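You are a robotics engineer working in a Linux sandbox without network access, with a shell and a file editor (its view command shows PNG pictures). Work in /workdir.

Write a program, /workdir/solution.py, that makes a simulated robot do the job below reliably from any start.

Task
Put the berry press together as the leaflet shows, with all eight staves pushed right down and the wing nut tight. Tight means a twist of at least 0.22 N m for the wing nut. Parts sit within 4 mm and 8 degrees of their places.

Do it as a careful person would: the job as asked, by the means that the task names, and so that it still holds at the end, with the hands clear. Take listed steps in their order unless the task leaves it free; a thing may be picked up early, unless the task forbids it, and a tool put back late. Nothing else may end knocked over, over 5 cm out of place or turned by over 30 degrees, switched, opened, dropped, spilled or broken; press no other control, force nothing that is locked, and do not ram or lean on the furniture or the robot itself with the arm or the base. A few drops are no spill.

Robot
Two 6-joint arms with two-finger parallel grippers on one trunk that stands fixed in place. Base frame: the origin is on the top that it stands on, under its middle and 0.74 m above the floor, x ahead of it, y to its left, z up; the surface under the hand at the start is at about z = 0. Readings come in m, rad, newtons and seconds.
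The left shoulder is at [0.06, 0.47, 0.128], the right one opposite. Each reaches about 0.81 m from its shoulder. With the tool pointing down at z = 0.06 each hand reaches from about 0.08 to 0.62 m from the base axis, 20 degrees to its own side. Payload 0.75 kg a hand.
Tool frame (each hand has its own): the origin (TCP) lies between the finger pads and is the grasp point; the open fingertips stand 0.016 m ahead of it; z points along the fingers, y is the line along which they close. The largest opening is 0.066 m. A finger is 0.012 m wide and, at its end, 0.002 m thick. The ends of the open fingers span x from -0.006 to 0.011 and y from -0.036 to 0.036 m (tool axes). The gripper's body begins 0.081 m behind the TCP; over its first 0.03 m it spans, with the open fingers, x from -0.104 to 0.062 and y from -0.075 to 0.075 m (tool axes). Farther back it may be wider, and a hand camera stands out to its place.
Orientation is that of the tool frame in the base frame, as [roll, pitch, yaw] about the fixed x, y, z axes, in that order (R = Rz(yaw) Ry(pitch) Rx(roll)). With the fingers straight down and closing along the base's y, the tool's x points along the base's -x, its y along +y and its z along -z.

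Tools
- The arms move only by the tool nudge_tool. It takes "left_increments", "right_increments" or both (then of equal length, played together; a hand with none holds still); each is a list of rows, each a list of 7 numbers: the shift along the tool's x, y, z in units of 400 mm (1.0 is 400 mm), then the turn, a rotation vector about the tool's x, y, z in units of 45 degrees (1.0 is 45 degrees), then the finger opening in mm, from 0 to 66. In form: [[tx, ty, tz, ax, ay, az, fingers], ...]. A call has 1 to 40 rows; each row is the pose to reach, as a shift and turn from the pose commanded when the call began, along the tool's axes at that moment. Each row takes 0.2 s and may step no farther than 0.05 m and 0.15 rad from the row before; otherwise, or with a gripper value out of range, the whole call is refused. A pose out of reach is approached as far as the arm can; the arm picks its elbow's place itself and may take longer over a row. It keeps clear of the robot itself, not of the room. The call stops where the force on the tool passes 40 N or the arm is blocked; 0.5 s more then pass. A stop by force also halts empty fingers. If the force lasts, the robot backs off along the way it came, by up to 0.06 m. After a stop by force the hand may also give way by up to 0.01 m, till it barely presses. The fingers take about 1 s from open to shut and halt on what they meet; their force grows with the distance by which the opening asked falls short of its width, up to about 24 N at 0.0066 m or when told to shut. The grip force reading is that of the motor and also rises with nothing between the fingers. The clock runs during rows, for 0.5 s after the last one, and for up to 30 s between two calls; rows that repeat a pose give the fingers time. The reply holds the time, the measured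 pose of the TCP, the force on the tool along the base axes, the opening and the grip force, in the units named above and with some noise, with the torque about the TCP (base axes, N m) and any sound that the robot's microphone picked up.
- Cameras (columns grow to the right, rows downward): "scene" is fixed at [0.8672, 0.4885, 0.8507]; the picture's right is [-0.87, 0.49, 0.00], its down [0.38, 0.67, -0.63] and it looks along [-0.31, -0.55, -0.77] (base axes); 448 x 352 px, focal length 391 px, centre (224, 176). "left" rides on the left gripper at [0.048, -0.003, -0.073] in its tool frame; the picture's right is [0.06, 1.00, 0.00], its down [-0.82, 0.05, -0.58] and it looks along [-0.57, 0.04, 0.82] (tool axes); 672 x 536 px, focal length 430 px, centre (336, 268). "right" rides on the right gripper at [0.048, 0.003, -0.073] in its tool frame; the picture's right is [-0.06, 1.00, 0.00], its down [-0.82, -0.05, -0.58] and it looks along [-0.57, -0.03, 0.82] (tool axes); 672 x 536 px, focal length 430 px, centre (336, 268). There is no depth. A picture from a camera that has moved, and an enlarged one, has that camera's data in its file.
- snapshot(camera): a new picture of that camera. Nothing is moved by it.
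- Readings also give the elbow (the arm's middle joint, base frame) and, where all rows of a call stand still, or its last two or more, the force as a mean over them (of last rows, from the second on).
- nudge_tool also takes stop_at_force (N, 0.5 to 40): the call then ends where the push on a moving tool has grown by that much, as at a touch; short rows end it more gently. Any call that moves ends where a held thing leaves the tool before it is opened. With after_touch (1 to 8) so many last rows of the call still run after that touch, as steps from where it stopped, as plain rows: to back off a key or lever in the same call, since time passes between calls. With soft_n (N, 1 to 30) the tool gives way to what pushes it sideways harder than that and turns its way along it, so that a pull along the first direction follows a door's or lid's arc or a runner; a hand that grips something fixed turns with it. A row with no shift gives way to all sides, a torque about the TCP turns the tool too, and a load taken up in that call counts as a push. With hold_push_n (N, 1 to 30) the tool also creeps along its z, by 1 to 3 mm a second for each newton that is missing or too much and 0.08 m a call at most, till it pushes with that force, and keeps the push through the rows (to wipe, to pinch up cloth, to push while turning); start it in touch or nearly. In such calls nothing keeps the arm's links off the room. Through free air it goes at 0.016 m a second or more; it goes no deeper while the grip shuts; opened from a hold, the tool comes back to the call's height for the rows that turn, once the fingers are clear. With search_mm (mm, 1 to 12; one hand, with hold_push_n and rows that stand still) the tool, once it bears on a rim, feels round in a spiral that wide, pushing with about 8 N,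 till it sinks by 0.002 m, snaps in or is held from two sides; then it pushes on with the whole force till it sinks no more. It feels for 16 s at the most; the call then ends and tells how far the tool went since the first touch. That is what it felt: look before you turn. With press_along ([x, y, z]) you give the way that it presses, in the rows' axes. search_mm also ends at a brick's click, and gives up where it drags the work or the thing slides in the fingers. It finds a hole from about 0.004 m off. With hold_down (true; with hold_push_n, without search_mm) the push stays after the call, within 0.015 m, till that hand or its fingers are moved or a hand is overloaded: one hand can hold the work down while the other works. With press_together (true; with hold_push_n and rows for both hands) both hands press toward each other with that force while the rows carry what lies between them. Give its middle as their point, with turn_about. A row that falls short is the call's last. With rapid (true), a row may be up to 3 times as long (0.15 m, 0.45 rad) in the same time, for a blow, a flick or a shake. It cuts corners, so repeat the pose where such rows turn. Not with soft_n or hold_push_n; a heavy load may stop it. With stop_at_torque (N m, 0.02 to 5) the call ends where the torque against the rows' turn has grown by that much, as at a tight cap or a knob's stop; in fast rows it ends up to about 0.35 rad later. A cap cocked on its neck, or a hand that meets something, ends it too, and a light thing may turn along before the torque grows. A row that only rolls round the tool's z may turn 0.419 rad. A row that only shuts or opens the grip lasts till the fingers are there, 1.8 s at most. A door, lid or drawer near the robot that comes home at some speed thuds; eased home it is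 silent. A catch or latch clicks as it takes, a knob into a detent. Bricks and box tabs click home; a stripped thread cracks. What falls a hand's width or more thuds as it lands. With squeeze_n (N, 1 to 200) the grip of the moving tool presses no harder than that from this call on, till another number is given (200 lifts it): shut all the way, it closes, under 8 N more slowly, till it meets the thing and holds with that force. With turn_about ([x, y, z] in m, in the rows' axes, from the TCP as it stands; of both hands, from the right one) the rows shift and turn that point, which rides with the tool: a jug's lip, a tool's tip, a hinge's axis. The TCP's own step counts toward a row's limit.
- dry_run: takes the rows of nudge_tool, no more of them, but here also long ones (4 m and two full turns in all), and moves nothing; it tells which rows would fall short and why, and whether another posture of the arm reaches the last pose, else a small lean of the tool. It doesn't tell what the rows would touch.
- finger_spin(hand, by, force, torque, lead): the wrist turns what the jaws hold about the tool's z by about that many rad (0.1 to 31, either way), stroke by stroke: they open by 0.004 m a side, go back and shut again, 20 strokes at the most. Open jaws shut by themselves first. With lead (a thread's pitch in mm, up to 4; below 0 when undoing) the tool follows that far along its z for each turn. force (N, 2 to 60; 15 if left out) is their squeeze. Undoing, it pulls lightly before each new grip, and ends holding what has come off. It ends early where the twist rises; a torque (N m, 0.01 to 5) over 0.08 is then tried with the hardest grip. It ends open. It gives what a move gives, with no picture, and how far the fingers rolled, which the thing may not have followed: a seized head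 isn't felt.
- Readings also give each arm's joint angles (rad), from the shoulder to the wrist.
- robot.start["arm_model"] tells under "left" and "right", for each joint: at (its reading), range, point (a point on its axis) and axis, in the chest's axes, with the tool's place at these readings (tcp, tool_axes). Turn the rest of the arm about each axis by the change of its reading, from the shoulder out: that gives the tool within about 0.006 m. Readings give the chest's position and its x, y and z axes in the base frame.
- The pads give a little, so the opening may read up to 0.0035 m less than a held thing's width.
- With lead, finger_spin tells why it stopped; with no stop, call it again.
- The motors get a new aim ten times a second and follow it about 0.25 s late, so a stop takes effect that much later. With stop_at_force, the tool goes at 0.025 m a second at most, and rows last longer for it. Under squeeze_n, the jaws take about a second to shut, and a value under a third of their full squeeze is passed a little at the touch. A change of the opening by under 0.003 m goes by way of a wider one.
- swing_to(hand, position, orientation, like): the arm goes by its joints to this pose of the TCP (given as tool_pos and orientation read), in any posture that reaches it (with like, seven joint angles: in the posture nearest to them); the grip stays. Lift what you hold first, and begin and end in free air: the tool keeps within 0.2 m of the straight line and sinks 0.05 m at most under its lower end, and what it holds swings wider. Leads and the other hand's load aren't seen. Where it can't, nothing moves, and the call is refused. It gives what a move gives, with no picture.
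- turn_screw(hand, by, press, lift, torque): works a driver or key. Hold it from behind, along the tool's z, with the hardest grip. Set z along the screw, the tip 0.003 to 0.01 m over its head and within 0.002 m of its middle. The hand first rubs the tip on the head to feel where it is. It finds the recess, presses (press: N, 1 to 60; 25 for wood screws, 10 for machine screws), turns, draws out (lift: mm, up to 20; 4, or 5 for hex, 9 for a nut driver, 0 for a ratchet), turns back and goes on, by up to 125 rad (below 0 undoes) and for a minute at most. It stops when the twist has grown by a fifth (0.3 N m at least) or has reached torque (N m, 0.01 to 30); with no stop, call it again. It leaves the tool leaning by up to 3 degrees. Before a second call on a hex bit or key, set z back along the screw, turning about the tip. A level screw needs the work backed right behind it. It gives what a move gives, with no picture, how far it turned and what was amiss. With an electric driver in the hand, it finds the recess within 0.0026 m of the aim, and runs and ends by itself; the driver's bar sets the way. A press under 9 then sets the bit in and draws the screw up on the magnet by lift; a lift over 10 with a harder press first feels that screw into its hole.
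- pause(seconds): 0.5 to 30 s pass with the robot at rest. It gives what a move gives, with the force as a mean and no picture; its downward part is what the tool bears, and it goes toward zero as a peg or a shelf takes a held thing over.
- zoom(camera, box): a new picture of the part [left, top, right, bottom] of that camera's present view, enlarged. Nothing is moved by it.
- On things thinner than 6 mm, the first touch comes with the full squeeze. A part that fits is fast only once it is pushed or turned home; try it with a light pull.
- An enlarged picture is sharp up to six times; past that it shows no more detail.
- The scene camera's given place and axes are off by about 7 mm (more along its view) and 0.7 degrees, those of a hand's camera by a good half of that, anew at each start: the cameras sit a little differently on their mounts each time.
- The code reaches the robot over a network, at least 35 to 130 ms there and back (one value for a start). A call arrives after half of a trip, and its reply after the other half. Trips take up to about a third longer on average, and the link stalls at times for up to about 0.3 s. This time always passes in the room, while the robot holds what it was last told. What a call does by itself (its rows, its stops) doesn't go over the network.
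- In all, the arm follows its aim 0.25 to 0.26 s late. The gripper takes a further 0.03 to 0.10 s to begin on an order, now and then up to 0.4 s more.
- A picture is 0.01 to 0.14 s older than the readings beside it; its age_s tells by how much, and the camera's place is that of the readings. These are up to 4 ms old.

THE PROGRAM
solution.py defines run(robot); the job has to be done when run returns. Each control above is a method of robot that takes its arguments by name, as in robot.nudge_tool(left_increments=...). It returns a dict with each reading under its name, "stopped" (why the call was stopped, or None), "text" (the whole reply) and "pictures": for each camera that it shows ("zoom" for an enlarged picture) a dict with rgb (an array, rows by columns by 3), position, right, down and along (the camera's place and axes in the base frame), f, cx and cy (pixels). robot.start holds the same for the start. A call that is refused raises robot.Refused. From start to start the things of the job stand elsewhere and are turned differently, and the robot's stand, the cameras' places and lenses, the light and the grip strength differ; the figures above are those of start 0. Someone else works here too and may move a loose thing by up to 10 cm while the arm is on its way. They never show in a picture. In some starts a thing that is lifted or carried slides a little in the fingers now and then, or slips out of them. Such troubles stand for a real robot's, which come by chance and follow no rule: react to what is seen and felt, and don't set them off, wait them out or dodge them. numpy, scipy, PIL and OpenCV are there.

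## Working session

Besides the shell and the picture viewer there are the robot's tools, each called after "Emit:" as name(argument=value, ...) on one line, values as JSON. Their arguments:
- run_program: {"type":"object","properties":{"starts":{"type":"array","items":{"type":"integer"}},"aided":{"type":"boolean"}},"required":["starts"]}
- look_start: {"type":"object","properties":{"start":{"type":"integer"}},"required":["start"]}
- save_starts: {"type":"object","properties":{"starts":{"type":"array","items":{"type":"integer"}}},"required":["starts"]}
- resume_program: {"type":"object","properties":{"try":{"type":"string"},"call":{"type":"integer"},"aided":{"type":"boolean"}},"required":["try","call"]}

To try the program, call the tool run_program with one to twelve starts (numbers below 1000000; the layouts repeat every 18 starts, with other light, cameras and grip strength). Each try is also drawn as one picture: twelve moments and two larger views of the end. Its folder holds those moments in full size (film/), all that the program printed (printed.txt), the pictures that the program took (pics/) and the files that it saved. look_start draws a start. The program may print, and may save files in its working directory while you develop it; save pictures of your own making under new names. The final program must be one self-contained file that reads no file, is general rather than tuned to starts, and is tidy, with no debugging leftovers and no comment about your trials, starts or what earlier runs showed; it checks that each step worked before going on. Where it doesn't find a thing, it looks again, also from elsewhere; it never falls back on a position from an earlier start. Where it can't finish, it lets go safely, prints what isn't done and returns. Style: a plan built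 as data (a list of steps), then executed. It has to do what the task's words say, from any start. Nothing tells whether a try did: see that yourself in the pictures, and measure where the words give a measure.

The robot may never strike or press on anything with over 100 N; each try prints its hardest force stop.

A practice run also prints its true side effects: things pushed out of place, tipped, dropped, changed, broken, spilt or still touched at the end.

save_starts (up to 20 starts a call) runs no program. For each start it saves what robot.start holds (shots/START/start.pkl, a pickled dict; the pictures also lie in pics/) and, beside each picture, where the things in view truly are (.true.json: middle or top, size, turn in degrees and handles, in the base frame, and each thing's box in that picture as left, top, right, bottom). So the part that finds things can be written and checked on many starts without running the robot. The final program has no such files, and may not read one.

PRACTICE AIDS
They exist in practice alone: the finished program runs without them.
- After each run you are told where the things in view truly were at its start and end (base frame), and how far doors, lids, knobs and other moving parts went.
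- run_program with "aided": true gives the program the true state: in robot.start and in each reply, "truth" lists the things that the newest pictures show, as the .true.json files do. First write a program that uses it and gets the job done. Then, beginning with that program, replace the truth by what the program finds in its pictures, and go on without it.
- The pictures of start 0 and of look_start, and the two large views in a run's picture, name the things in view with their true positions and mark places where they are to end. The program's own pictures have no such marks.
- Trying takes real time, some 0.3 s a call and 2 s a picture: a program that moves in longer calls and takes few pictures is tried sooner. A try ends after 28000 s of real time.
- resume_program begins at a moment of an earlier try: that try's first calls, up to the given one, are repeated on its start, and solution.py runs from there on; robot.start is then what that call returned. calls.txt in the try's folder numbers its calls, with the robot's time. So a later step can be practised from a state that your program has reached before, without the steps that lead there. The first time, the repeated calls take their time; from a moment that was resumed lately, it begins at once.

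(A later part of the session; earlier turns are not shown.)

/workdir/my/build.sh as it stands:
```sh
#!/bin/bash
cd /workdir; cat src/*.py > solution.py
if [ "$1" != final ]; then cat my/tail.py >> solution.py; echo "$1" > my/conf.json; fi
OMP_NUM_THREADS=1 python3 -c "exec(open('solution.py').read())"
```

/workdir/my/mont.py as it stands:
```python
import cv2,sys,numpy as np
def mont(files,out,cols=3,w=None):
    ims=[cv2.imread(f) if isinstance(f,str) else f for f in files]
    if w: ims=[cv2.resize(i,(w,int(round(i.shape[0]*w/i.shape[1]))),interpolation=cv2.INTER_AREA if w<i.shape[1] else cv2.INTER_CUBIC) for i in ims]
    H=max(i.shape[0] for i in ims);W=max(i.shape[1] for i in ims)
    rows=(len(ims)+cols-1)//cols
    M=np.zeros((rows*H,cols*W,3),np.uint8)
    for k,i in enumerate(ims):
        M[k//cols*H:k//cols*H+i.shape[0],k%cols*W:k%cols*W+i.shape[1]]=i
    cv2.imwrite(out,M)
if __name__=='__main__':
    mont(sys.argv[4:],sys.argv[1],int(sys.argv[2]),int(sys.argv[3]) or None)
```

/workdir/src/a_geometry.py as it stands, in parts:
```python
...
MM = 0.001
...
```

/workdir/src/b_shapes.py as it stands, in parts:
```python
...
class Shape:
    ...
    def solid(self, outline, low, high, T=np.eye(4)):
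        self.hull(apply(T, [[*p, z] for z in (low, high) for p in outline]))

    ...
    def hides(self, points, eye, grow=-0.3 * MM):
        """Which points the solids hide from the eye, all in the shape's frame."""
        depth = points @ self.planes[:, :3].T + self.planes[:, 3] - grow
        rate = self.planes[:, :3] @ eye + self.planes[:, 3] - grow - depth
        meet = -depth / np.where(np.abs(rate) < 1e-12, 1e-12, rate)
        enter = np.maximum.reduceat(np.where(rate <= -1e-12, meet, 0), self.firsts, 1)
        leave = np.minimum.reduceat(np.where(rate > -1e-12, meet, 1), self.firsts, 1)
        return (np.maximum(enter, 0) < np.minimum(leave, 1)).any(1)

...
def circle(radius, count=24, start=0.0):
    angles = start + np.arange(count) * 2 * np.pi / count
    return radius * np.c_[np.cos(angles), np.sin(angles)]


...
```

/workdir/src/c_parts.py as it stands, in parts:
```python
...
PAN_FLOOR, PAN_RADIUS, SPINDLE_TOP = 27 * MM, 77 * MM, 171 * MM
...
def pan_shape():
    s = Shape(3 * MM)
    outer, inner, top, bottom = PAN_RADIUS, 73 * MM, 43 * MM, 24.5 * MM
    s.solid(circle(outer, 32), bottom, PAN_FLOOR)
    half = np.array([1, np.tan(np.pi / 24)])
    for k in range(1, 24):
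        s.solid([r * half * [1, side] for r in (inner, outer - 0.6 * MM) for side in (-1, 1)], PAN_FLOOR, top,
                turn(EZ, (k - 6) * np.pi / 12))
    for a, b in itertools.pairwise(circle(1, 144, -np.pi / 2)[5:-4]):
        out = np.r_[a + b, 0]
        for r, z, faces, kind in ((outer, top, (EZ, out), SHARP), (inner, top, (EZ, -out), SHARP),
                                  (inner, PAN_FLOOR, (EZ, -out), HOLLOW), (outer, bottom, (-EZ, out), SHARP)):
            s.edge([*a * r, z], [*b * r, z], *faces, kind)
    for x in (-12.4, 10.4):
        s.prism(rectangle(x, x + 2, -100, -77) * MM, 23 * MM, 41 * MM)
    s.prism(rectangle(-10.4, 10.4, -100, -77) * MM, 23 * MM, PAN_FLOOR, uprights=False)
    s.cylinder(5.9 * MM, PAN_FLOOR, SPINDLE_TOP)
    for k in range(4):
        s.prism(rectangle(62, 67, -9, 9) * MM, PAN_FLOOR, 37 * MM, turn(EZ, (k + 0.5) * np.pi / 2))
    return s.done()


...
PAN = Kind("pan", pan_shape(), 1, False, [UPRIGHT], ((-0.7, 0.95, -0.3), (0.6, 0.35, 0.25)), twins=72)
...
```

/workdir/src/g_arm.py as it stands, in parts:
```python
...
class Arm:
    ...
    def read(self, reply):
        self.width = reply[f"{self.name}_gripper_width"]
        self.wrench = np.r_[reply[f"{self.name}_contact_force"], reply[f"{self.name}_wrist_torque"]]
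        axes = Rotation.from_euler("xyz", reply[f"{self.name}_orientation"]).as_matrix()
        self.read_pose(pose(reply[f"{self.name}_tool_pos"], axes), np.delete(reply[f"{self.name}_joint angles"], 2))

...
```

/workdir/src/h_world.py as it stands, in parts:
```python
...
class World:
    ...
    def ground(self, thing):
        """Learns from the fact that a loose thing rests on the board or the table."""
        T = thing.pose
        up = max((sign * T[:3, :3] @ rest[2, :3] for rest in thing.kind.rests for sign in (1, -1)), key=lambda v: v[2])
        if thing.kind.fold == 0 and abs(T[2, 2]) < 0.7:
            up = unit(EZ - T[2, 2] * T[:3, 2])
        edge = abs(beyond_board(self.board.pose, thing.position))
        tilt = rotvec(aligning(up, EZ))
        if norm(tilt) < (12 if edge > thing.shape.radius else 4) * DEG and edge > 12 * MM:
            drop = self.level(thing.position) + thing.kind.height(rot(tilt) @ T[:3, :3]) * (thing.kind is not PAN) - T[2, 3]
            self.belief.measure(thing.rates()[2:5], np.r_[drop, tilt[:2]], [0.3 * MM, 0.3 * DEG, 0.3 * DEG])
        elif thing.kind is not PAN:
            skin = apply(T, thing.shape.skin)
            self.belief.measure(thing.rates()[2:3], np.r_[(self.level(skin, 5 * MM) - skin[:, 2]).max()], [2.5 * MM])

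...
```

```bash
cd /workdir/runs; cat 012_start0/log.txt | cut -c1-220; echo; cat 012_start3/log.txt | cut -c1-220
```

```text
[0 0] ==== step 0 find the parts
[0 0]   see#1 scene>board ok 0.74 n333 [-5.2 -1.5 -2.1] [-0.2 -0.1 -0.2] sd [33.3 33.1 12.4]
[2 10]   l 17 rows at [309. 500. 278.] err [-1.   0.4  0.1] 0.2° dq [ 1. -4.  3. -3. -1.  2.] w66.0
[4 16]   r 21 rows at [ 310. -500.  279.] err [-0.4 -0.4  0.8] 0.3° dq [ 1. -3. -0. -3. -0.  4.] w65.9
[17 16]   see#2 scene>cage ok 0.72 n514 [2.2 3.4 3.2] [ 0.1 -0.2 -0.1] sd [ 7.3 10.9 10.3]
[17 16]   see#3 scene>pan ok 0.75 n619 [10.5 15.2 21.2] [-0.2  0.  -1. ] sd [ 5.4  7.2 11.2]
[17 16]   see#4 scene>stave ok 0.93 n170 [5.  4.  8.8] [ 0.5 -1.1  0.5] sd [ 6.7  5.7 10.9]
[17 16]   see#5 scene>block ok 0.93 n201 [-1.4 -4.5 -4.6] [-0.5 -0.2  0.5] sd [ 4.4 10.3 10.7]
[17 16]   see#6 scene>block ok 0.92 n179 [-2.1 -2.  -3.5] [ 0.   0.4 -0.2] sd [ 6.8  6.8 10.8]
[17 16]   see#7 scene>stave ok 0.93 n164 [ 4.4  4.5 10.4] [-0.5 -1.3  0.5] sd [ 5.4  5.7 11. ]
[17 16]   see#8 scene>stave ok 0.89 n164 [ 4.6  4.1 11. ] [ 0.1 -1.3  0.6] sd [ 5.4  5.1 11.1]
[17 16]   see#9 scene>stave ok 0.82 n163 [-4.5 -3.3 -9.4] [ 0.7 -1.   0.1] sd [ 6.7  5.  11. ]
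[17 16]   see#10 scene>stave ok 0.76 n127 [-0.4 -0.1 -0.6] [0.4 0.  0. ] sd [ 6.8  3.9 11.1]
[17 16]   see#11 scene>collar ok 0.82 n94 [-0.6 -1.1 -2.2] [-0.4  0.3  0.3] sd [ 3.8  5.8 11.1]
[17 16]   see#12 scene>plate ok 0.76 n286 [-1.7 -4.9 -4.2] [-0.2  0.   0.2] sd [ 5.1 12.1 10.4]
[17 16]   see#13 scene>stave ok 0.82 n161 [ -5.2  -2.8 -13.2] [ 0.3  0.7 -0.1] sd [ 5.5  3.9 11.1]
[17 16]   see#14 scene>nut ok 0.79 n243 [1.4 1.9 5.1] [ 0.7 -0.1  0.3] sd [ 4.3  4.8 11.2]
[17 16]   see#15 scene>tube ok 0.75 n133 [-1.8 -2.2 -2.6] [ 0.3  0.2 -0.3] sd [ 7.5  9.3 10.6]
[17 16]   see#16 scene>stave ok 0.73 n164 [3.5 2.5 8.4] [-0.5 -1.   0.3] sd [ 5.4  4.5 11.1]
[17 16]   see#17 scene>stave ok 0.70 n163 [5.  2.7 8.8] [ 0.8 -1.2  0.3] sd [ 6.7  4.4 11. ]
[17 16] inspect left 
[18 51]   l 17 rows at [436. 215. 216.] err [-0.  -0.6 -0.5] 0.1° dq [ 0.  1. -0.  2. -1.  2.] w66.0
[19 51]   see#18 left>left+1 ok 0.80 n181 [-0.9 -0.1  3. ] [-0.4 -0.1 -0.2] sd [3.6 3.6 3.5]
[19 51]   see#19 left>stave+9 FAIL 0.00 n0 [0. 0. 0.] [0. 0. 0.] sd [23.6 23.8 12.1]
[19 51]   see#20 left>stave FAIL 0.00 n0 [0. 0. 0.] [0. 0. 0.] sd [23.6 23.8 12.1]
[19 51]   see#21 left>stave FAIL 0.00 n0 [0. 0. 0.] [0. 0. 0.] sd [22.6 25.8 13.9]
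[19 51]   see#22 left>stave FAIL 0.00 n0 [0. 0. 0.] [0. 0. 0.] sd [22.6 25.8 13.7]
[19 51]   see#23 left>stave FAIL 0.00 n0 [0. 0. 0.] [0. 0. 0.] sd [25.4 23.8 14. ]
[19 51]   see#24 left>stave FAIL 0.00 n0 [0. 0. 0.] [0. 0. 0.] sd [23.6 25.8 14.9]
[20 56]   l 17 rows at [309. 499. 279.] err [-0.6 -0.8  0.5] 0.3° dq [ 5. -5.  2. -3. -2.  4.] w66.0
[20 56] inspect right 
[21 61]   r 19 rows at [ 479. -153.  208.] err [-0.5  0.7 -2.6] 0.5° dq [ 3.  6. -2. -4.  4.  1.] w65.9
[22 61]   see#25 right>right+1 ok 0.78 n183 [-2.5  2.9  2. ] [ 0.6 -0.3  0.6] sd [3.5 3.6 3.5]
[22 61]   see#26 right>pan+5 FAIL 0.00 n0 [0. 0. 0.] [0. 0. 0.] sd [26.9 25.  18.6]
[22 61]   see#27 right>pan FAIL 0.00 n0 [0. 0. 0.] [0. 0. 0.] sd [26.9 25.  18.6]
[22 61]   see#28 right>stave FAIL 0.00 n0 [0. 0. 0.] [0. 0. 0.] sd [32.  24.5 23.3]
[22 61]   see#29 right>stave FAIL 0.00 n0 [0. 0. 0.] [0. 0. 0.] sd [35.4 24.5 26. ]
[22 61]   see#30 right>collar FAIL 0.00 n0 [0. 0. 0.] [0. 0. 0.] sd [31.7 30.5 27.9]
[22 61]   see#31 right>nut FAIL 0.00 n0 [0. 0. 0.] [0. 0. 0.] sd [36.8 28.1 30.2]
[23 67]   r 20 rows at [ 309. -500.  278.] err [-0.9  0.1  0.1] 0.5° dq [-1. -8.  7.  2. -7. -1.] w65.9
[23 67] search 
[23 67] ==== step 1 bring the pan within reach
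[23 67] search 
[24 74]   r 23 rows at [509. -31. 176.] err [0.2 0.6 1.5] 0.2° dq [-0.  1. -6.  2.  1. -1.] w45.2
[25 74]   see#32 right>stave+6 FAIL 0.00 n0 [0. 0. 0.] [0. 0. 0.] sd [25.2 22.7 21.7]
[25 74]   see#33 right>stave FAIL 0.00 n0 [0. 0. 0.] [0. 0. 0.] sd [25.2 22.7 21.7]
[25 74]   see#34 right>stave FAIL 0.00 n0 [0. 0. 0.] [0. 0. 0.] sd [27.4 22.7 24.4]
[25 74]   see#35 right>pan FAIL 0.00 n0 [0. 0. 0.] [0. 0. 0.] sd [23.3 23.2 17.5]
[25 74] PRINT bring the pan within reach: the pan is not where it was
[25 74] search 
[26 74]   see#36 scene>pan ok 0.73 n640 [10.7 15.2 21.6] [-0.2 -0.1 -0.8] sd [ 5.4  7.2 11.2]
[27 80]   r 7 rows at [511. -31. 172.] err [ 1.6  0.3 -2.7] 0.2° dq [ -2.   2.   7.   0. -12.   0.] w45.2
[28 80]   see#37 right>stave+6 FAIL 0.00 n0 [0. 0. 0.] [0. 0. 0.] sd [25.  22.5 21.7]
[28 80]   see#38 right>stave FAIL 0.00 n0 [0. 0. 0.] [0. 0. 0.] sd [25.  22.5 21.7]
[28 80]   see#39 right>stave FAIL 0.00 n0 [0. 0. 0.] [0. 0. 0.] sd [27.2 22.5 24.5]
[28 80]   see#40 right>pan FAIL 0.00 n0 [0. 0. 0.] [0. 0. 0.] sd [23.1 23.  17.5]
[28 80] PRINT bring the pan within reach: the pan is not where it was
[28 80] search 
[29 80]   see#41 scene>pan ok 0.73 n640 [10.7 15.5 21.9] [-0.2 -0.  -0.9] sd [ 5.4  7.2 11.2]
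[30 88]   r 14 rows at [507. -33. 177.] err [-0.7 -0.7  2.7] 0.2° dq [ -0.   0. -11.   0.  14.   0.] w45.2
[31 88]   see#42 right>stave+6 FAIL 0.00 n0 [0. 0. 0.] [0. 0. 0.] sd [24.9 22.7 22. ]
[31 88]   see#43 right>stave FAIL 0.00 n0 [0. 0. 0.] [0. 0. 0.] sd [24.9 22.7 22. ]
[31 88]   see#44 right>stave FAIL 0.00 n0 [0. 0. 0.] [0. 0. 0.] sd [26.9 22.7 24.8]
[31 88]   see#45 right>pan FAIL 0.00 n0 [0. 0. 0.] [0. 0. 0.] sd [23.2 23.1 17.8]
[31 88] PRINT bring the pan within reach: the pan is not where it was
[31 88] search 
[32 88]   see#46 scene>pan ok 0.74 n640 [10.9 15.6 22.2] [-0.1 -0.  -0.8] sd [ 5.3  7.2 11.2]
[33 94]   r 7 rows at [508. -32. 178.] err [-0.   0.5  3.6] 0.5° dq [ 0. -5. -1.  2. -2. -1.] w45.2
[34 94]   see#47 right>stave+6 FAIL 0.00 n0 [0. 0. 0.] [0. 0. 0.] sd [24.9 22.7 22.1]
[34 94]   see#48 right>stave FAIL 0.00 n0 [0. 0. 0.] [0. 0. 0.] sd [24.9 22.7 22.1]
[34 94]   see#49 right>stave FAIL 0.00 n0 [0. 0. 0.] [0. 0. 0.] sd [26.8 22.7 24.9]
[34 94]   see#50 right>pan FAIL 0.00 n0 [0. 0. 0.] [0. 0. 0.] sd [23.2 23.1 17.8]
[34 94] PRINT bring the pan within reach: the pan is not where it was
[34 94] PRINT GAVE UP at bring the pan within reach
[34 94] left offsets [ 0. -0. -0.  0.  0.  0.] [0. 0. 0.] [0. 0.] mount [-1.24  0.29  2.69] trim [-1.9   6.05 -1.71  1.42  3.22 -2.31 -4.75  2.42 -4.28  3.55  1.29 -5.77]
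[34 94] right offsets [ 0.  0.  0. -0. -0.  0.] [0. 0. 0.] [0. 0.] mount [-0.57 -3.12  1.68] trim [-0.17  4.44  6.86  0.21  1.9  -0.77 -0.42  2.82  0.04  0.52  0.76 -1.91]
[34 94] PRINT calls 34 sim 94 s real 170 s cpu 74 s

[0 0] ==== step 0 find the parts
[0 0]   see#1 scene>board ok 0.72 n348 [ 0.7  3.1 14.8] [-0.5  0.2  0.2] sd [34.9 34.6 15. ]
[2 10]   l 17 rows at [309. 501. 279.] err [-1.4  0.5  1.1] 0.4° dq [-2. -7.  2. -1. -0.  2.] w66.2
[4 16]   r 20 rows at [ 310. -498.  279.] err [-0.5  1.6  0.6] 0.3° dq [ 7. -5.  2. -1. -1.  8.] w65.7
[16 16]   see#2 scene>cage ok 0.68 n571 [-1.1 -1.7 -1.8] [ 0.   0.1 -0. ] sd [ 8.  12.  12.5]
[16 16]   see#3 scene>pan ok 0.74 n593 [14.9 17.3 21.9] [-0.4  0.4 -1.2] sd [ 8.3  9.4 13.2]
[16 16]   see#4 scene>stave ok 0.89 n162 [ 7.3  5.7 10.7] [ 0.  -0.9  0.5] sd [ 9.1  7.5 13. ]
[16 16]   see#5 scene>block ok 0.89 n201 [-0.5 -0.9 -1. ] [-1.7 -0.  -0.1] sd [ 6.6 11.7 12.9]
[16 16]   see#6 scene>stave ok 0.87 n170 [-4.2 -3.1 -6.9] [ 0.9  1.8 -0.7] sd [ 7.8  6.8 13.1]
[16 16]   see#7 scene>stave ok 0.90 n170 [ 7.6  7.  13.6] [-1.2 -0.9  0.4] sd [ 7.8  7.5 13.1]
[16 16]   see#8 scene>stave ok 0.83 n170 [3.7 2.5 5.4] [-0.4 -0.5  0.2] sd [ 9.1  6.9 13. ]
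[16 16]   see#9 scene>stave ok 0.82 n161 [ 8.   4.8 11.9] [-0.7 -1.   0.4] sd [ 9.2  6.2 13.1]
[16 16]   see#10 scene>plate ok 0.79 n270 [-2.3 -3.9 -3.5] [-0.1  0.1  0. ] sd [ 8.5 13.9 12.5]
[16 16]   see#11 scene>collar ok 0.91 n112 [ 5.   4.1 11.7] [-0.9  1.5  0. ] sd [ 6.6  5.8 13.3]
[16 16]   see#12 scene>tube ok 0.83 n133 [2.5 5.7 5.3] [-0.3  0.1  0.3] sd [ 6.5 13.5 12.6]
[16 16]   see#13 scene>nut ok 0.78 n242 [0.8 0.9 1.8] [ 0.5  0.4 -0.2] sd [ 6.8  6.6 13.2]
[16 16]   see#14 scene>stave ok 0.72 n170 [-2.  -0.9 -2.7] [ 1.7  1.6 -0.6] sd [ 7.9  6.2 13.2]
[16 16]   see#15 scene>stave ok 0.71 n169 [-2.2 -1.5 -4. ] [-0.2  0.1 -0. ] sd [ 7.9  5.6 13.3]
[16 16]   see#16 scene>stave ok 0.75 n158 [ 9.2  4.7 13.5] [-0.7 -1.1  0.1] sd [ 9.2  5.6 13.1]
[16 16]   see#17 scene>block ok 0.79 n186 [-4.9 -9.9 -8.9] [-0.3  0.6 -0.8] sd [ 7.2 13.8 12.7]
[16 16] inspect left 
[17 52]   l 18 rows at [444. 200. 215.] err [ 0.  -0.8 -0.9] 0.2° dq [ 3.  2.  0. -3. -2.  2.] w66.2
[18 52]   see#18 left>left+1 ok 0.79 n186 [ 2.2 -6.5  2.8] [-0.4 -0.  -0.2] sd [3.6 3.6 3.5]
[18 52]   see#19 left>stave+10 FAIL 0.00 n0 [0. 0. 0.] [0. 0. 0.] sd [24.1 24.4 12.4]
[18 52]   see#20 left>stave FAIL 0.00 n0 [0. 0. 0.] [0. 0. 0.] sd [24.1 24.4 12.4]
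[18 52]   see#21 left>stave FAIL 0.00 n0 [0. 0. 0.] [0. 0. 0.] sd [22.9 26.2 14.1]
[18 52]   see#22 left>stave FAIL 0.00 n0 [0. 0. 0.] [0. 0. 0.] sd [22.8 26.2 13.7]
[18 52]   see#23 left>stave FAIL 0.00 n0 [0. 0. 0.] [0. 0. 0.] sd [24.  26.3 15.1]
[18 52]   see#24 left>stave FAIL 0.00 n0 [0. 0. 0.] [0. 0. 0.] sd [26.1 24.4 14.4]
[19 57]   l 18 rows at [311. 499. 278.] err [ 0.5 -0.6 -0.1] 0.2° dq [ 1.  0.  0.  2. -2.  3.] w66.2
[19 57] inspect right 
[20 62]   r 18 rows at [ 446. -201.  207.] err [ 1.7 -2.  -3.4] 0.5° dq [-5.  6.  2. -1. -1. -3.] w65.7
[21 62]   see#25 right>right+1 ok 0.76 n173 [-7.2 -0.7  5.4] [0.3 0.  0.4] sd [3.5 3.6 3.5]
[21 62]   see#26 right>pan+6 ok 0.61 n976 [ -1.6  -0.8 -10.8] [-3.4 -0.6 -2.9] sd [26.9 25.5 17.8]
[21 62]   see#27 right>pan ok 0.66 n483 [ 1.1  1.6 -0.7] [-0.  -0.7  0. ] sd [2.2 2.2 2.3]
[21 62]   see#28 right>block ok 0.72 n135 [-1.2 -1.3  0.5] [-0.1  0.  -0. ] sd [2.5 1.9 2.1]
[21 62]   see#29 right>stave FAIL 0.70 n23 [-0.2 -0.2 -0.8] [-0.1  0.1 -0.1] sd [1.4 1.  1.6]
[21 62]   see#30 right>stave FAIL 0.00 n0 [0. 0. 0.] [0. 0. 0.] sd [1.6 1.  1.9]
[21 62]   see#31 right>nut ok 0.56 n213 [-0.5  0.4 -1.6] [ 0.  -0.1 -0.4] sd [1.8 1.2 2.1]
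[22 68]   r 18 rows at [ 310. -500.  280.] err [-0.4  0.2  2.3] 0.5° dq [ 2. -5. -4. -2.  1. -1.] w65.7
[22 68] search 
[22 68] ==== step 1 bring the pan within reach
[22 68] search 
[22 68] relay cage right
[22 68] pick right cage 
[23 75]   r 16 rows at [ 522. -338.  137.] err [-0.3 -0.9  0.6] 0.3° dq [-3. -2.  1.  4.  1. -1.] w36.1
[24 75]   see#32 right>block ok 0.82 n201 [-0.3  0.3 -1.3] [-0.2 -0.2  0.3] sd [3.5 2.2 1.3]
[24 75]   see#33 right>cage ok 0.79 n231 [-0.5 -1.2 -0.6] [-0.3 -0.3 -0. ] sd [2.2 2.3 1.3]
[25 78]   r 9 rows at [ 520. -339.   79.] err [-0.3 -0.8 -2.3] 0.2° dq [ -2.  -1.   9.   1. -10.   0.] w36.1
[26 79]   r 5 rows at [ 521. -339.   82.] err [ 0.5 -0.7  0.7] 0.3° dq [ 0.  1. -3. -5.  3.  1.] w36.1
[26 79] shut_on right cage 
[28 82]   r 5 rows at [ 521. -338.  120.] err [ 1.   0.1 -6.6] 0.8° dq [ 1. 17. -4. -4.  0. -2.] w18.3
[28 82] put_down right 
[29 85]   r 11 rows at [ 523. -427.  108.] err [-0.2 -0.2 -1.6] 0.5° dq [ 2.  5. -2. -6.  4.  6.] w18.3
[30 85]   see#34 right>block ok 0.78 n140 [-0.2 -2.1 -0.2] [-0.4 -0.  -0.7] sd [1.7 1.6 0.9]
[30 85]   see#35 right>tube FAIL 0.00 n0 [0. 0. 0.] [0. 0. 0.] sd [0.9 1.  0.8]
[30 85]   see#36 right>cage ok 0.83 n103 [-0.1  0.3  0.1] [ 0.2 -0.2  0. ] sd [1.9 1.3 1.9]
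[31 88]   r 6 rows at [ 523. -427.   82.] err [-0.3 -0.4  1.7] 0.2° dq [-1. -2. -4. -0.  7. -3.] w18.3
[31 88] let_go right 
[33 91]   r 6 rows at [ 524. -427.  134.] err [-0.1 -0.5 -1.6] 0.6° dq [ -1.   3.   1.  -0.  -1. -11.] w31.9
[34 91]   see#37 right>block ok 0.75 n133 [-0.4 -0.3 -0. ] [-0.1  0.  -0.1] sd [0.8 0.7 0.8]
[34 91]   see#38 right>tube ok 0.61 n39 [0.1 0.8 0.2] [ 0.  -0.   0.4] sd [0.8 1.  0.8]
[34 91]   see#39 right>cage ok 0.75 n218 [-0.   0.7  0.1] [ 0.  -0.3 -0. ] sd [4.5 4.6 1. ]
[35 96]   r 18 rows at [466. -62. 179.] err [-0.1 -0.1  2. ] 0.4° dq [-1. -4.  2.  3. -2. -7.] w44.8
[36 96]   see#40 right>stave ok 0.80 n116 [0.5 0.2 0.9] [ 0.2 -0.1 -0.1] sd [1.9 1.4 1.3]
[36 96]   see#41 right>stave FAIL 0.00 n0 [0. 0. 0.] [0. 0. 0.] sd [0.8 0.9 0.9]
[36 96]   see#42 right>pan ok 0.69 n379 [ 0.3 -0.   1. ] [-0.1  0.  -0.2] sd [2.2 2.1 0.9]
[37 98]   r 8 rows at [478. -48. 124.] err [-1.5 -0.8 -0.6] 0.3° dq [-0. -3.  6.  3.  2.  0.] w44.8
[39 105]   r 25 rows at [ 452. -201.  123.] err [-10.8  23.7  -2.1] 3.1° dq [ 49.  12.  -9.  16.  -8. -10.] w11.2
[40 107]   r 3 rows at [ 458. -218.  123.] err [-12.9  26.2  -1.8] 3.4° dq [56.  7. -2. 17. -9. -8.] w11.2
[43 111]   r 7 rows at [ 440. -233.  187.] err [ 2.  -0.6 -1.4] 0.4° dq [-4.  8. -6.  2.  3.  1.] w45.3
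[43 111] search 
[44 111]   see#43 scene>pan ok 0.61 n642 [14.2 19.2 20. ] [-0.4  0.3 -0.8] sd [ 8.5 11.1 13.1]
[44 111] ==== step 2 fit the cage
[44 111] search 
[44 111] pick right cage 
[45 119]   r 24 rows at [ 474. -339.  137.] err [1.8 0.5 0.1] 0.3° dq [  1.   6. -10.  -3.   3.   6.] w36.2
[46 119]   see#44 right>pan ok 0.62 n129 [1.1 0.6 0.8] [ 0.  0. -0.] sd [1.2 1.1 0.9]
[46 119]   see#45 right>tube FAIL 0.81 n16 [-0.7 -0.8  0.1] [-0.1  0.  -0. ] sd [0.9 0.9 1. ]
[46 119]   see#46 right>cage ok 0.75 n286 [-0.3 -0.6 -0.2] [-0.2 -0.  -0. ] sd [2.2 2.2 0.9]
[47 122]   r 9 rows at [ 472. -340.   82.] err [-0.1 -0.6  0.3] 0.3° dq [-0. -3.  4. -3. -4. -1.] w36.2
[47 122] shut_on right cage 
[49 125]   r 5 rows at [ 471. -340.  121.] err [-0.8 -0.4 -5. ] 0.8° dq [-1.  9.  4.  1. -1. -8.] w17.9
[50 132]   r 28 rows at [ 415. -195.  259.] err [ 1.3  1.5 -5.3] 0.9° dq [-2. 14. -3.  6.  2. -6.] w17.9
[51 134]   r 9 rows at [ 411. -196.  138.] err [-1.9  0.5 -0.9] 0.4° dq [ 1. -2.  7.  5. -3.  5.] w17.9
[51 134] enter cage 
[51 134] line_up cage  
[52 134]   see#47 right>pan ok 0.51 n110 [-0.4  0.   0.4] [-0.  0.  0.] sd [1.  1.1 0.7]
[52 134]   see#48 right>cage ok 0.69 n136 [ 0.1  0.6 -0.3] [-0.  -0.1  0.1] sd [1.  2.  1.9]
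[53 137]   r 10 rows at [ 413. -196.  125.] err [-0.3  0.5  0.1] 0.2° dq [ 0.  2. -3.  2.  4.  2.] w17.9
[54 137]   see#49 right>pan ok 0.51 n108 [-0.   0.2  0.1] [ 0. -0.  0.] sd [0.6 0.5 0.7]
[54 137]   see#50 right>cage ok 0.71 n137 [-0.  0. -0.] [ 0.  0. -0.] sd [0.6 1.3 1.2]
[55 140]   r 10 rows at [ 414. -197.  125.] err [ 0.7 -0.3  0.2] 0.1° dq [-2.  1. -2.  1.  1. -1.] w17.9
[56 142]   r 7 rows at [ 414. -196.  114.] err [0.7 0.3 5.3] 1.4° dq [ -1. -10.  -3.   2.   1.  19.] w17.9
[57 144]   r 3 rows at [ 414. -197.  113.] err [ 1.  -0.1 12.9] 1.6° dq [ -1. -22. -11.  -0.  14.  19.] w17.9
[57 144] let_go right  pan
[59 148]   r 10 rows at [ 411. -197.  207.] err [-2.2 -0.3  3.5] 0.5° dq [  2. -14.   9.   0.  -4.   0.] w24.8
[59 148] is_seated cage
[60 148]   see#51 right>pan ok 0.50 n213 [-0.2  0.2 -0.1] [-0.1 -0.  -0.1] sd [0.9 0.9 0.7]
[60 148]   see#52 right>cage ok 0.72 n300 [ 0.1 -0.2  1.7] [ 0.1 -0.1 -1.2] sd [1.3 1.3 3.1]
[60 148]   see#53 right>cage ok 0.72 n300 [-0.  -0.   0.2] [ 0.  0. -0.] sd [0.4 0.3 1. ]
[60 148] PRINT cage 0.7197381788910224 [-0.21 -0.06  1.6 ] 1.1820883753699474
[60 148] ==== step 3 fit stave 1
[60 148] fetch_stave
[60 148] pick left stave 
[61 153]   l 16 rows at [413. 293.  87.] err [1.  0.3 0.1] 0.2° dq [-3.  5. -7.  1.  6. -4.] w46.0
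[62 153]   see#54 left>stave+6 FAIL 0.00 n0 [0. 0. 0.] [0. 0. 0.] sd [16.8 16.2 11.5]
[62 153]   see#55 left>stave FAIL 0.00 n0 [0. 0. 0.] [0. 0. 0.] sd [16.8 16.2 11.5]
[62 153]   see#56 left>stave FAIL 0.00 n0 [0. 0. 0.] [0. 0. 0.] sd [16.2 17.4 14. ]
[62 153]   see#57 left>stave FAIL 0.00 n0 [0. 0. 0.] [0. 0. 0.] sd [16.3 16.4 10.2]
[62 153] PRINT fit stave 1: the stave is not where it was
[62 153] fetch_stave
[62 153] pick left stave 
[63 157]   l 10 rows at [413. 231.  88.] err [-1.  -0.2  1.2] 0.5° dq [ 2. -7.  7. -0. -5. -4.] w46.0
[64 157]   see#58 left>stave+7 FAIL 0.00 n0 [0. 0. 0.] [0. 0. 0.] sd [16.9 16.5 12.3]
[64 157]   see#59 left>stave FAIL 0.00 n0 [0. 0. 0.] [0. 0. 0.] sd [16.9 16.5 12.3]
[64 157]   see#60 left>stave FAIL 0.00 n0 [0. 0. 0.] [0. 0. 0.] sd [16.3 17.9 14.5]
[64 157]   see#61 left>stave FAIL 0.00 n0 [0. 0. 0.] [0. 0. 0.] sd [16.4 16.7 10.9]
[64 157] PRINT fit stave 1: the stave is not where it was
[64 157] fetch_stave
[64 157] pick left stave 
[65 162]   l 10 rows at [415. 168.  87.] err [-0.5 -0.2  0.3] 0.2° dq [ 2. -3.  3. -2. -3.  2.] w46.0
[66 162]   see#62 left>stave+7 FAIL 0.00 n0 [0. 0. 0.] [0. 0. 0.] sd [17.2 16.7 13.3]
[66 162]   see#63 left>stave FAIL 0.00 n0 [0. 0. 0.] [0. 0. 0.] sd [17.2 16.7 13.3]
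[66 162]   see#64 left>stave FAIL 0.00 n0 [0. 0. 0.] [0. 0. 0.] sd [16.5 18.4 15.1]
[66 162]   see#65 left>stave FAIL 0.00 n0 [0. 0. 0.] [0. 0. 0.] sd [16.6 16.8 11.7]
[66 162] PRINT fit stave 1: the stave is not where it was
[66 162] fetch_stave
[66 162] pick left stave 
[67 167]   l 13 rows at [533. 297.  86.] err [-0.4  0.3 -1. ] 0.5° dq [-3.  3. -2.  7.  5. -4.] w46.0
[68 167]   see#66 left>stave+3 FAIL 0.00 n0 [0. 0. 0.] [0. 0. 0.] sd [16.6 17.8 13.4]
[68 167]   see#67 left>stave FAIL 0.00 n0 [0. 0. 0.] [0. 0. 0.] sd [16.6 17.8 13.4]
[68 167]   see#68 left>collar FAIL 0.00 n0 [0. 0. 0.] [0. 0. 0.] sd [15.9 19.9 16.6]
[68 167]   see#69 left>stave FAIL 0.00 n0 [0. 0. 0.] [0. 0. 0.] sd [15.9 17.9 12.4]
[68 167] PRINT fit stave 1: the stave is not where it was
[68 167] PRINT GAVE UP at fit stave 1
[68 167] left offsets [ 0. -0.  0. -0.  0.  0.] [0. 0. 0.] [0. 0.] mount [4.91 3.58 3.03] trim [-0.09  4.37 -0.99 -0.94  1.37  0.7  -0.22  2.88 -2.48 -2.35  0.55  1.75]
[68 167] right offsets [-1.23 -0.45  0.12  3.86 -0.21 -3.  ] [ 0.69 -1.43  0.89] [-0.01 -0.02] mount [-5.36 -3.31  5.61] trim [ 0.05 -7.4  -1.43 -1.58  0.43 -1.01  0.12 -1.87 -3.58 -2.25  0.17 -2.52]
[68 167] PRINT calls 68 sim 167 s real 279 s cpu 78 s
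```

```bash
cd /workdir/runs/012_start3; python3 ../../my/mont.py /workdir/my/a.png 2 900 see3.jpg see27.jpg see42.jpg see47.jpg; ls | head -100 | tr '\n' ' '; ls pics | tr '\n' ' '
```

```text
calls.txt ck0.pkl ck1.pkl ck2.pkl ck3.pkl film film.png log.txt pics printed.txt see1.jpg see10.jpg see11.jpg see12.jpg see13.jpg see14.jpg see15.jpg see16.jpg see17.jpg see18.jpg see19.jpg see2.jpg see20.jpg see21.jpg see22.jpg see23.jpg see24.jpg see25.jpg see26.jpg see27.jpg see28.jpg see29.jpg see3.jpg see30.jpg see31.jpg see32.jpg see33.jpg see34.jpg see35.jpg see36.jpg see37.jpg see38.jpg see39.jpg see4.jpg see40.jpg see41.jpg see42.jpg see43.jpg see44.jpg see45.jpg see46.jpg see47.jpg see48.jpg see49.jpg see5.jpg see50.jpg see51.jpg see52.jpg see53.jpg see54.jpg see55.jpg see56.jpg see57.jpg see58.jpg see59.jpg see6.jpg see60.jpg see61.jpg see62.jpg see63.jpg see64.jpg see65.jpg see66.jpg see67.jpg see68.jpg see69.jpg see7.jpg see8.jpg see9.jpg solution.py wrench.txt 000_left.json 000_left.png 000_right.json 000_right.png 000_scene.json 000_scene.png 007_zoom.json 007_zoom.png 008_zoom.json 008_zoom.png 009_zoom.json 009_zoom.png 010_zoom.json 010_zoom.png 011_zoom.json 011_zoom.png 012_zoom.json 012_zoom.png 013_zoom.json 013_zoom.png 014_zoom.json 014_zoom.png 015_zoom.json 015_zoom.png 016_zoom.json 016_zoom.png 017_zoom.json 017_zoom.png 018_zoom.json 018_zoom.png 021_left.json 021_left.png 025_right.json 025_right.png 030_right.json 030_right.png 037_right.json 037_right.png 042_right.json 042_right.png 045_right.json 045_right.png 055_zoom.json 055_zoom.png 058_right.json 058_right.png 065_right.json 065_right.png 067_right.json 067_right.png 074_right.json 074_right.png 077_left.json 077_left.png 079_left.json 079_left.png 082_left.json 082_left.png 084_left.json 084_left.png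 
```

View /workdir/my/a.png

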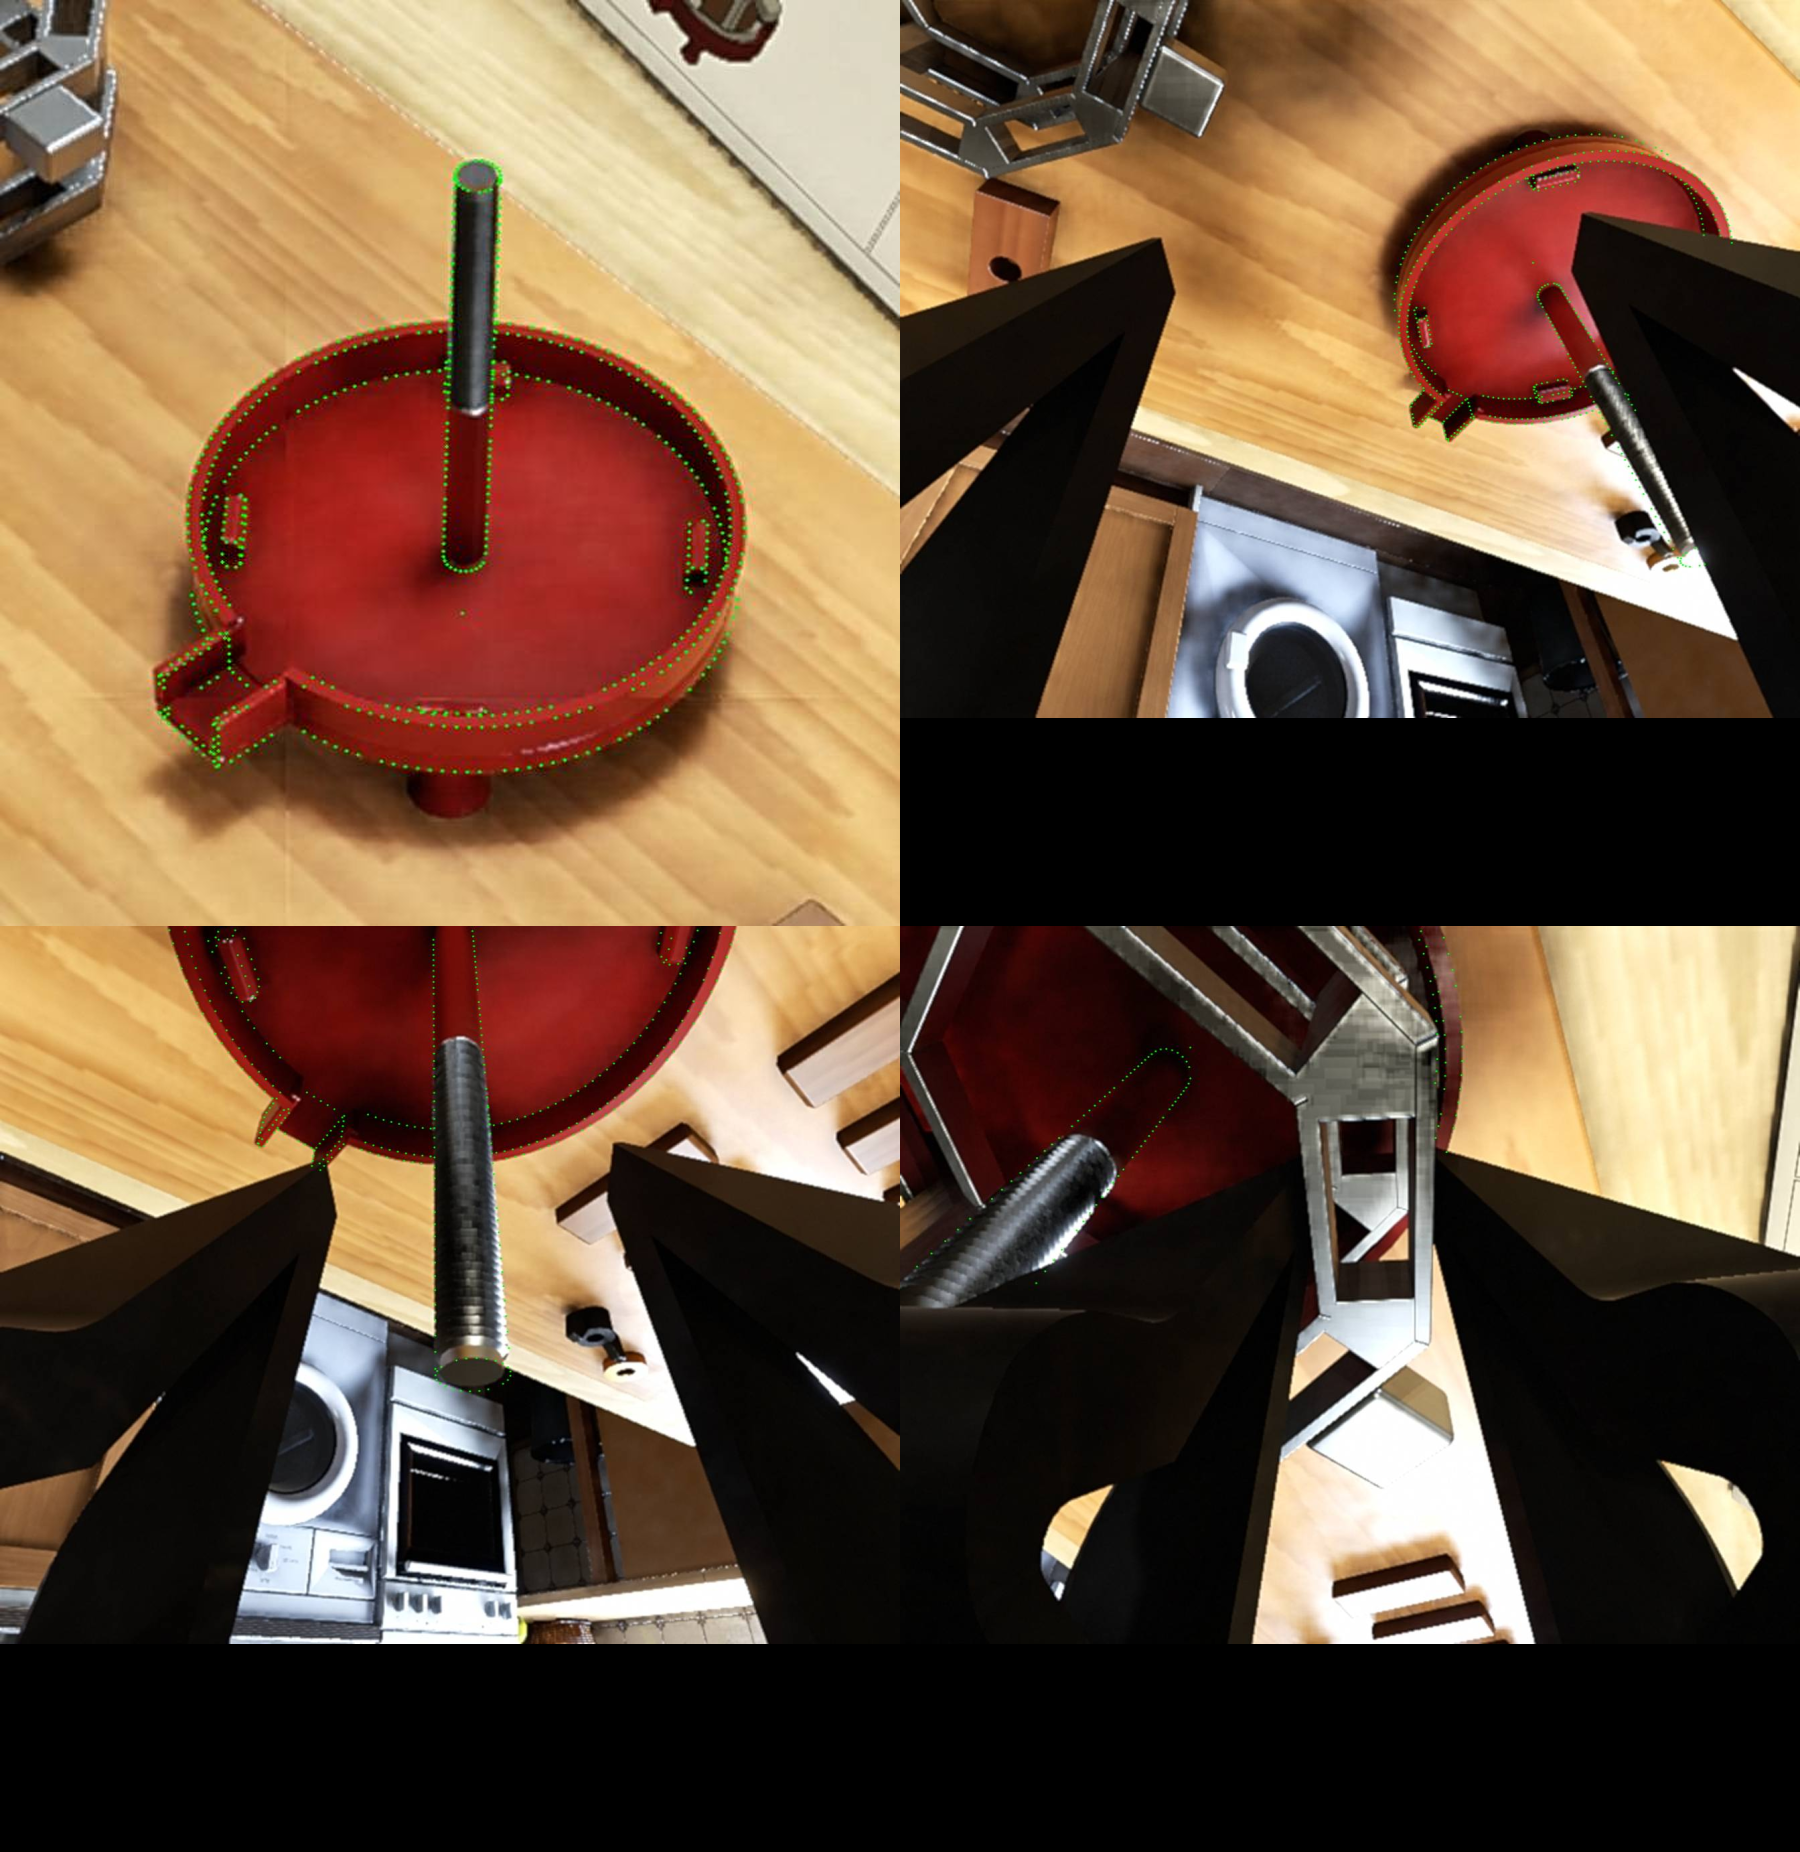

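```bash
cd /workdir; python3 - <<'E'
import re
p='src/b_shapes.py'; s=open(p).read()
s=s.replace('''        """Which points the solids hide from the eye, all in the shape's frame."""''','''        """Which points the solids hide from the eye, all in the shape's frame; a solid round the eye hides nothing."""''')
s=s.replace('''        leave = np.minimum.reduceat(np.where(rate > -1e-12, meet, 1), self.firsts, 1)
        return (np.maximum(enter, 0) < np.minimum(leave, 1)).any(1)''','''        leave = np.minimum.reduceat(np.where(rate > -1e-12, meet, 1), self.firsts, 1)
        return ((np.maximum(enter, 0) < leave) & (leave < 1)).any(1)''')
open(p,'w').write(s)
p='src/c_parts.py'; s=open(p).read()
s=s.replace('''    s.solid(circle(outer, 32), bottom, PAN_FLOOR)
''','''    s.solid(circle(outer, 32), bottom, PAN_FLOOR)
    s.solid(circle(inner - 4 * MM, 12), 0, bottom)
''')
open(p,'w').write(s)
p='src/h_world.py'; s=open(p).read()
s=s.replace(''' * (thing.kind is not PAN) - T[2, 3]''',''' - T[2, 3]''').replace("        elif thing.kind is not PAN:\n","        else:\n")
open(p,'w').write(s)
E
python3 - <<'E'
import cv2
a=cv2.imread('/workdir/runs/012_start3/pics/042_right.png'); b=cv2.imread('/workdir/runs/012_start3/pics/074_right.png')
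import numpy as np
a=cv2.resize(a[0:380,270:430],None,fx=3,fy=3,interpolation=cv2.INTER_CUBIC); b=cv2.resize(b,None,fx=1.5,fy=1.5,interpolation=cv2.INTER_CUBIC)
b=np.pad(b,((0,a.shape[0]-b.shape[0]),(0,0),(0,0)))
cv2.imwrite('/workdir/my/a.png',np.hstack([a,b]))
E
```

```text
(no output)
```

View /workdir/my/a.png

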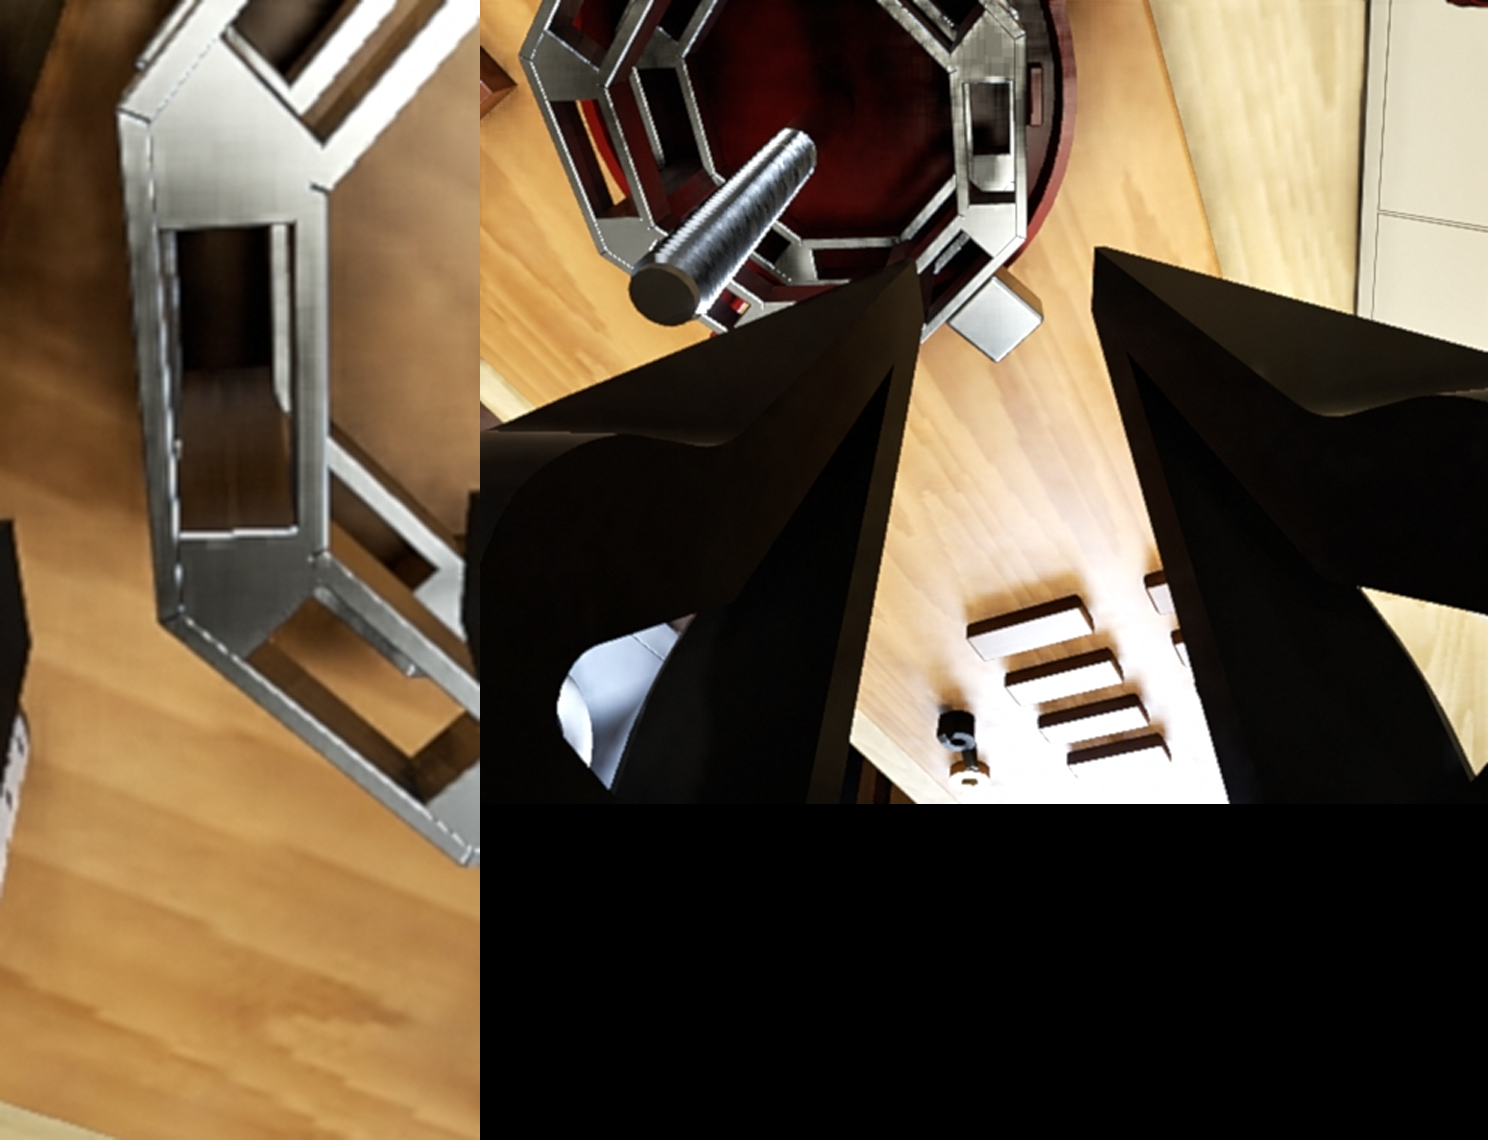

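```bash
cd /workdir; my/build.sh '{"until":6}'
```

```text
(no output)
```

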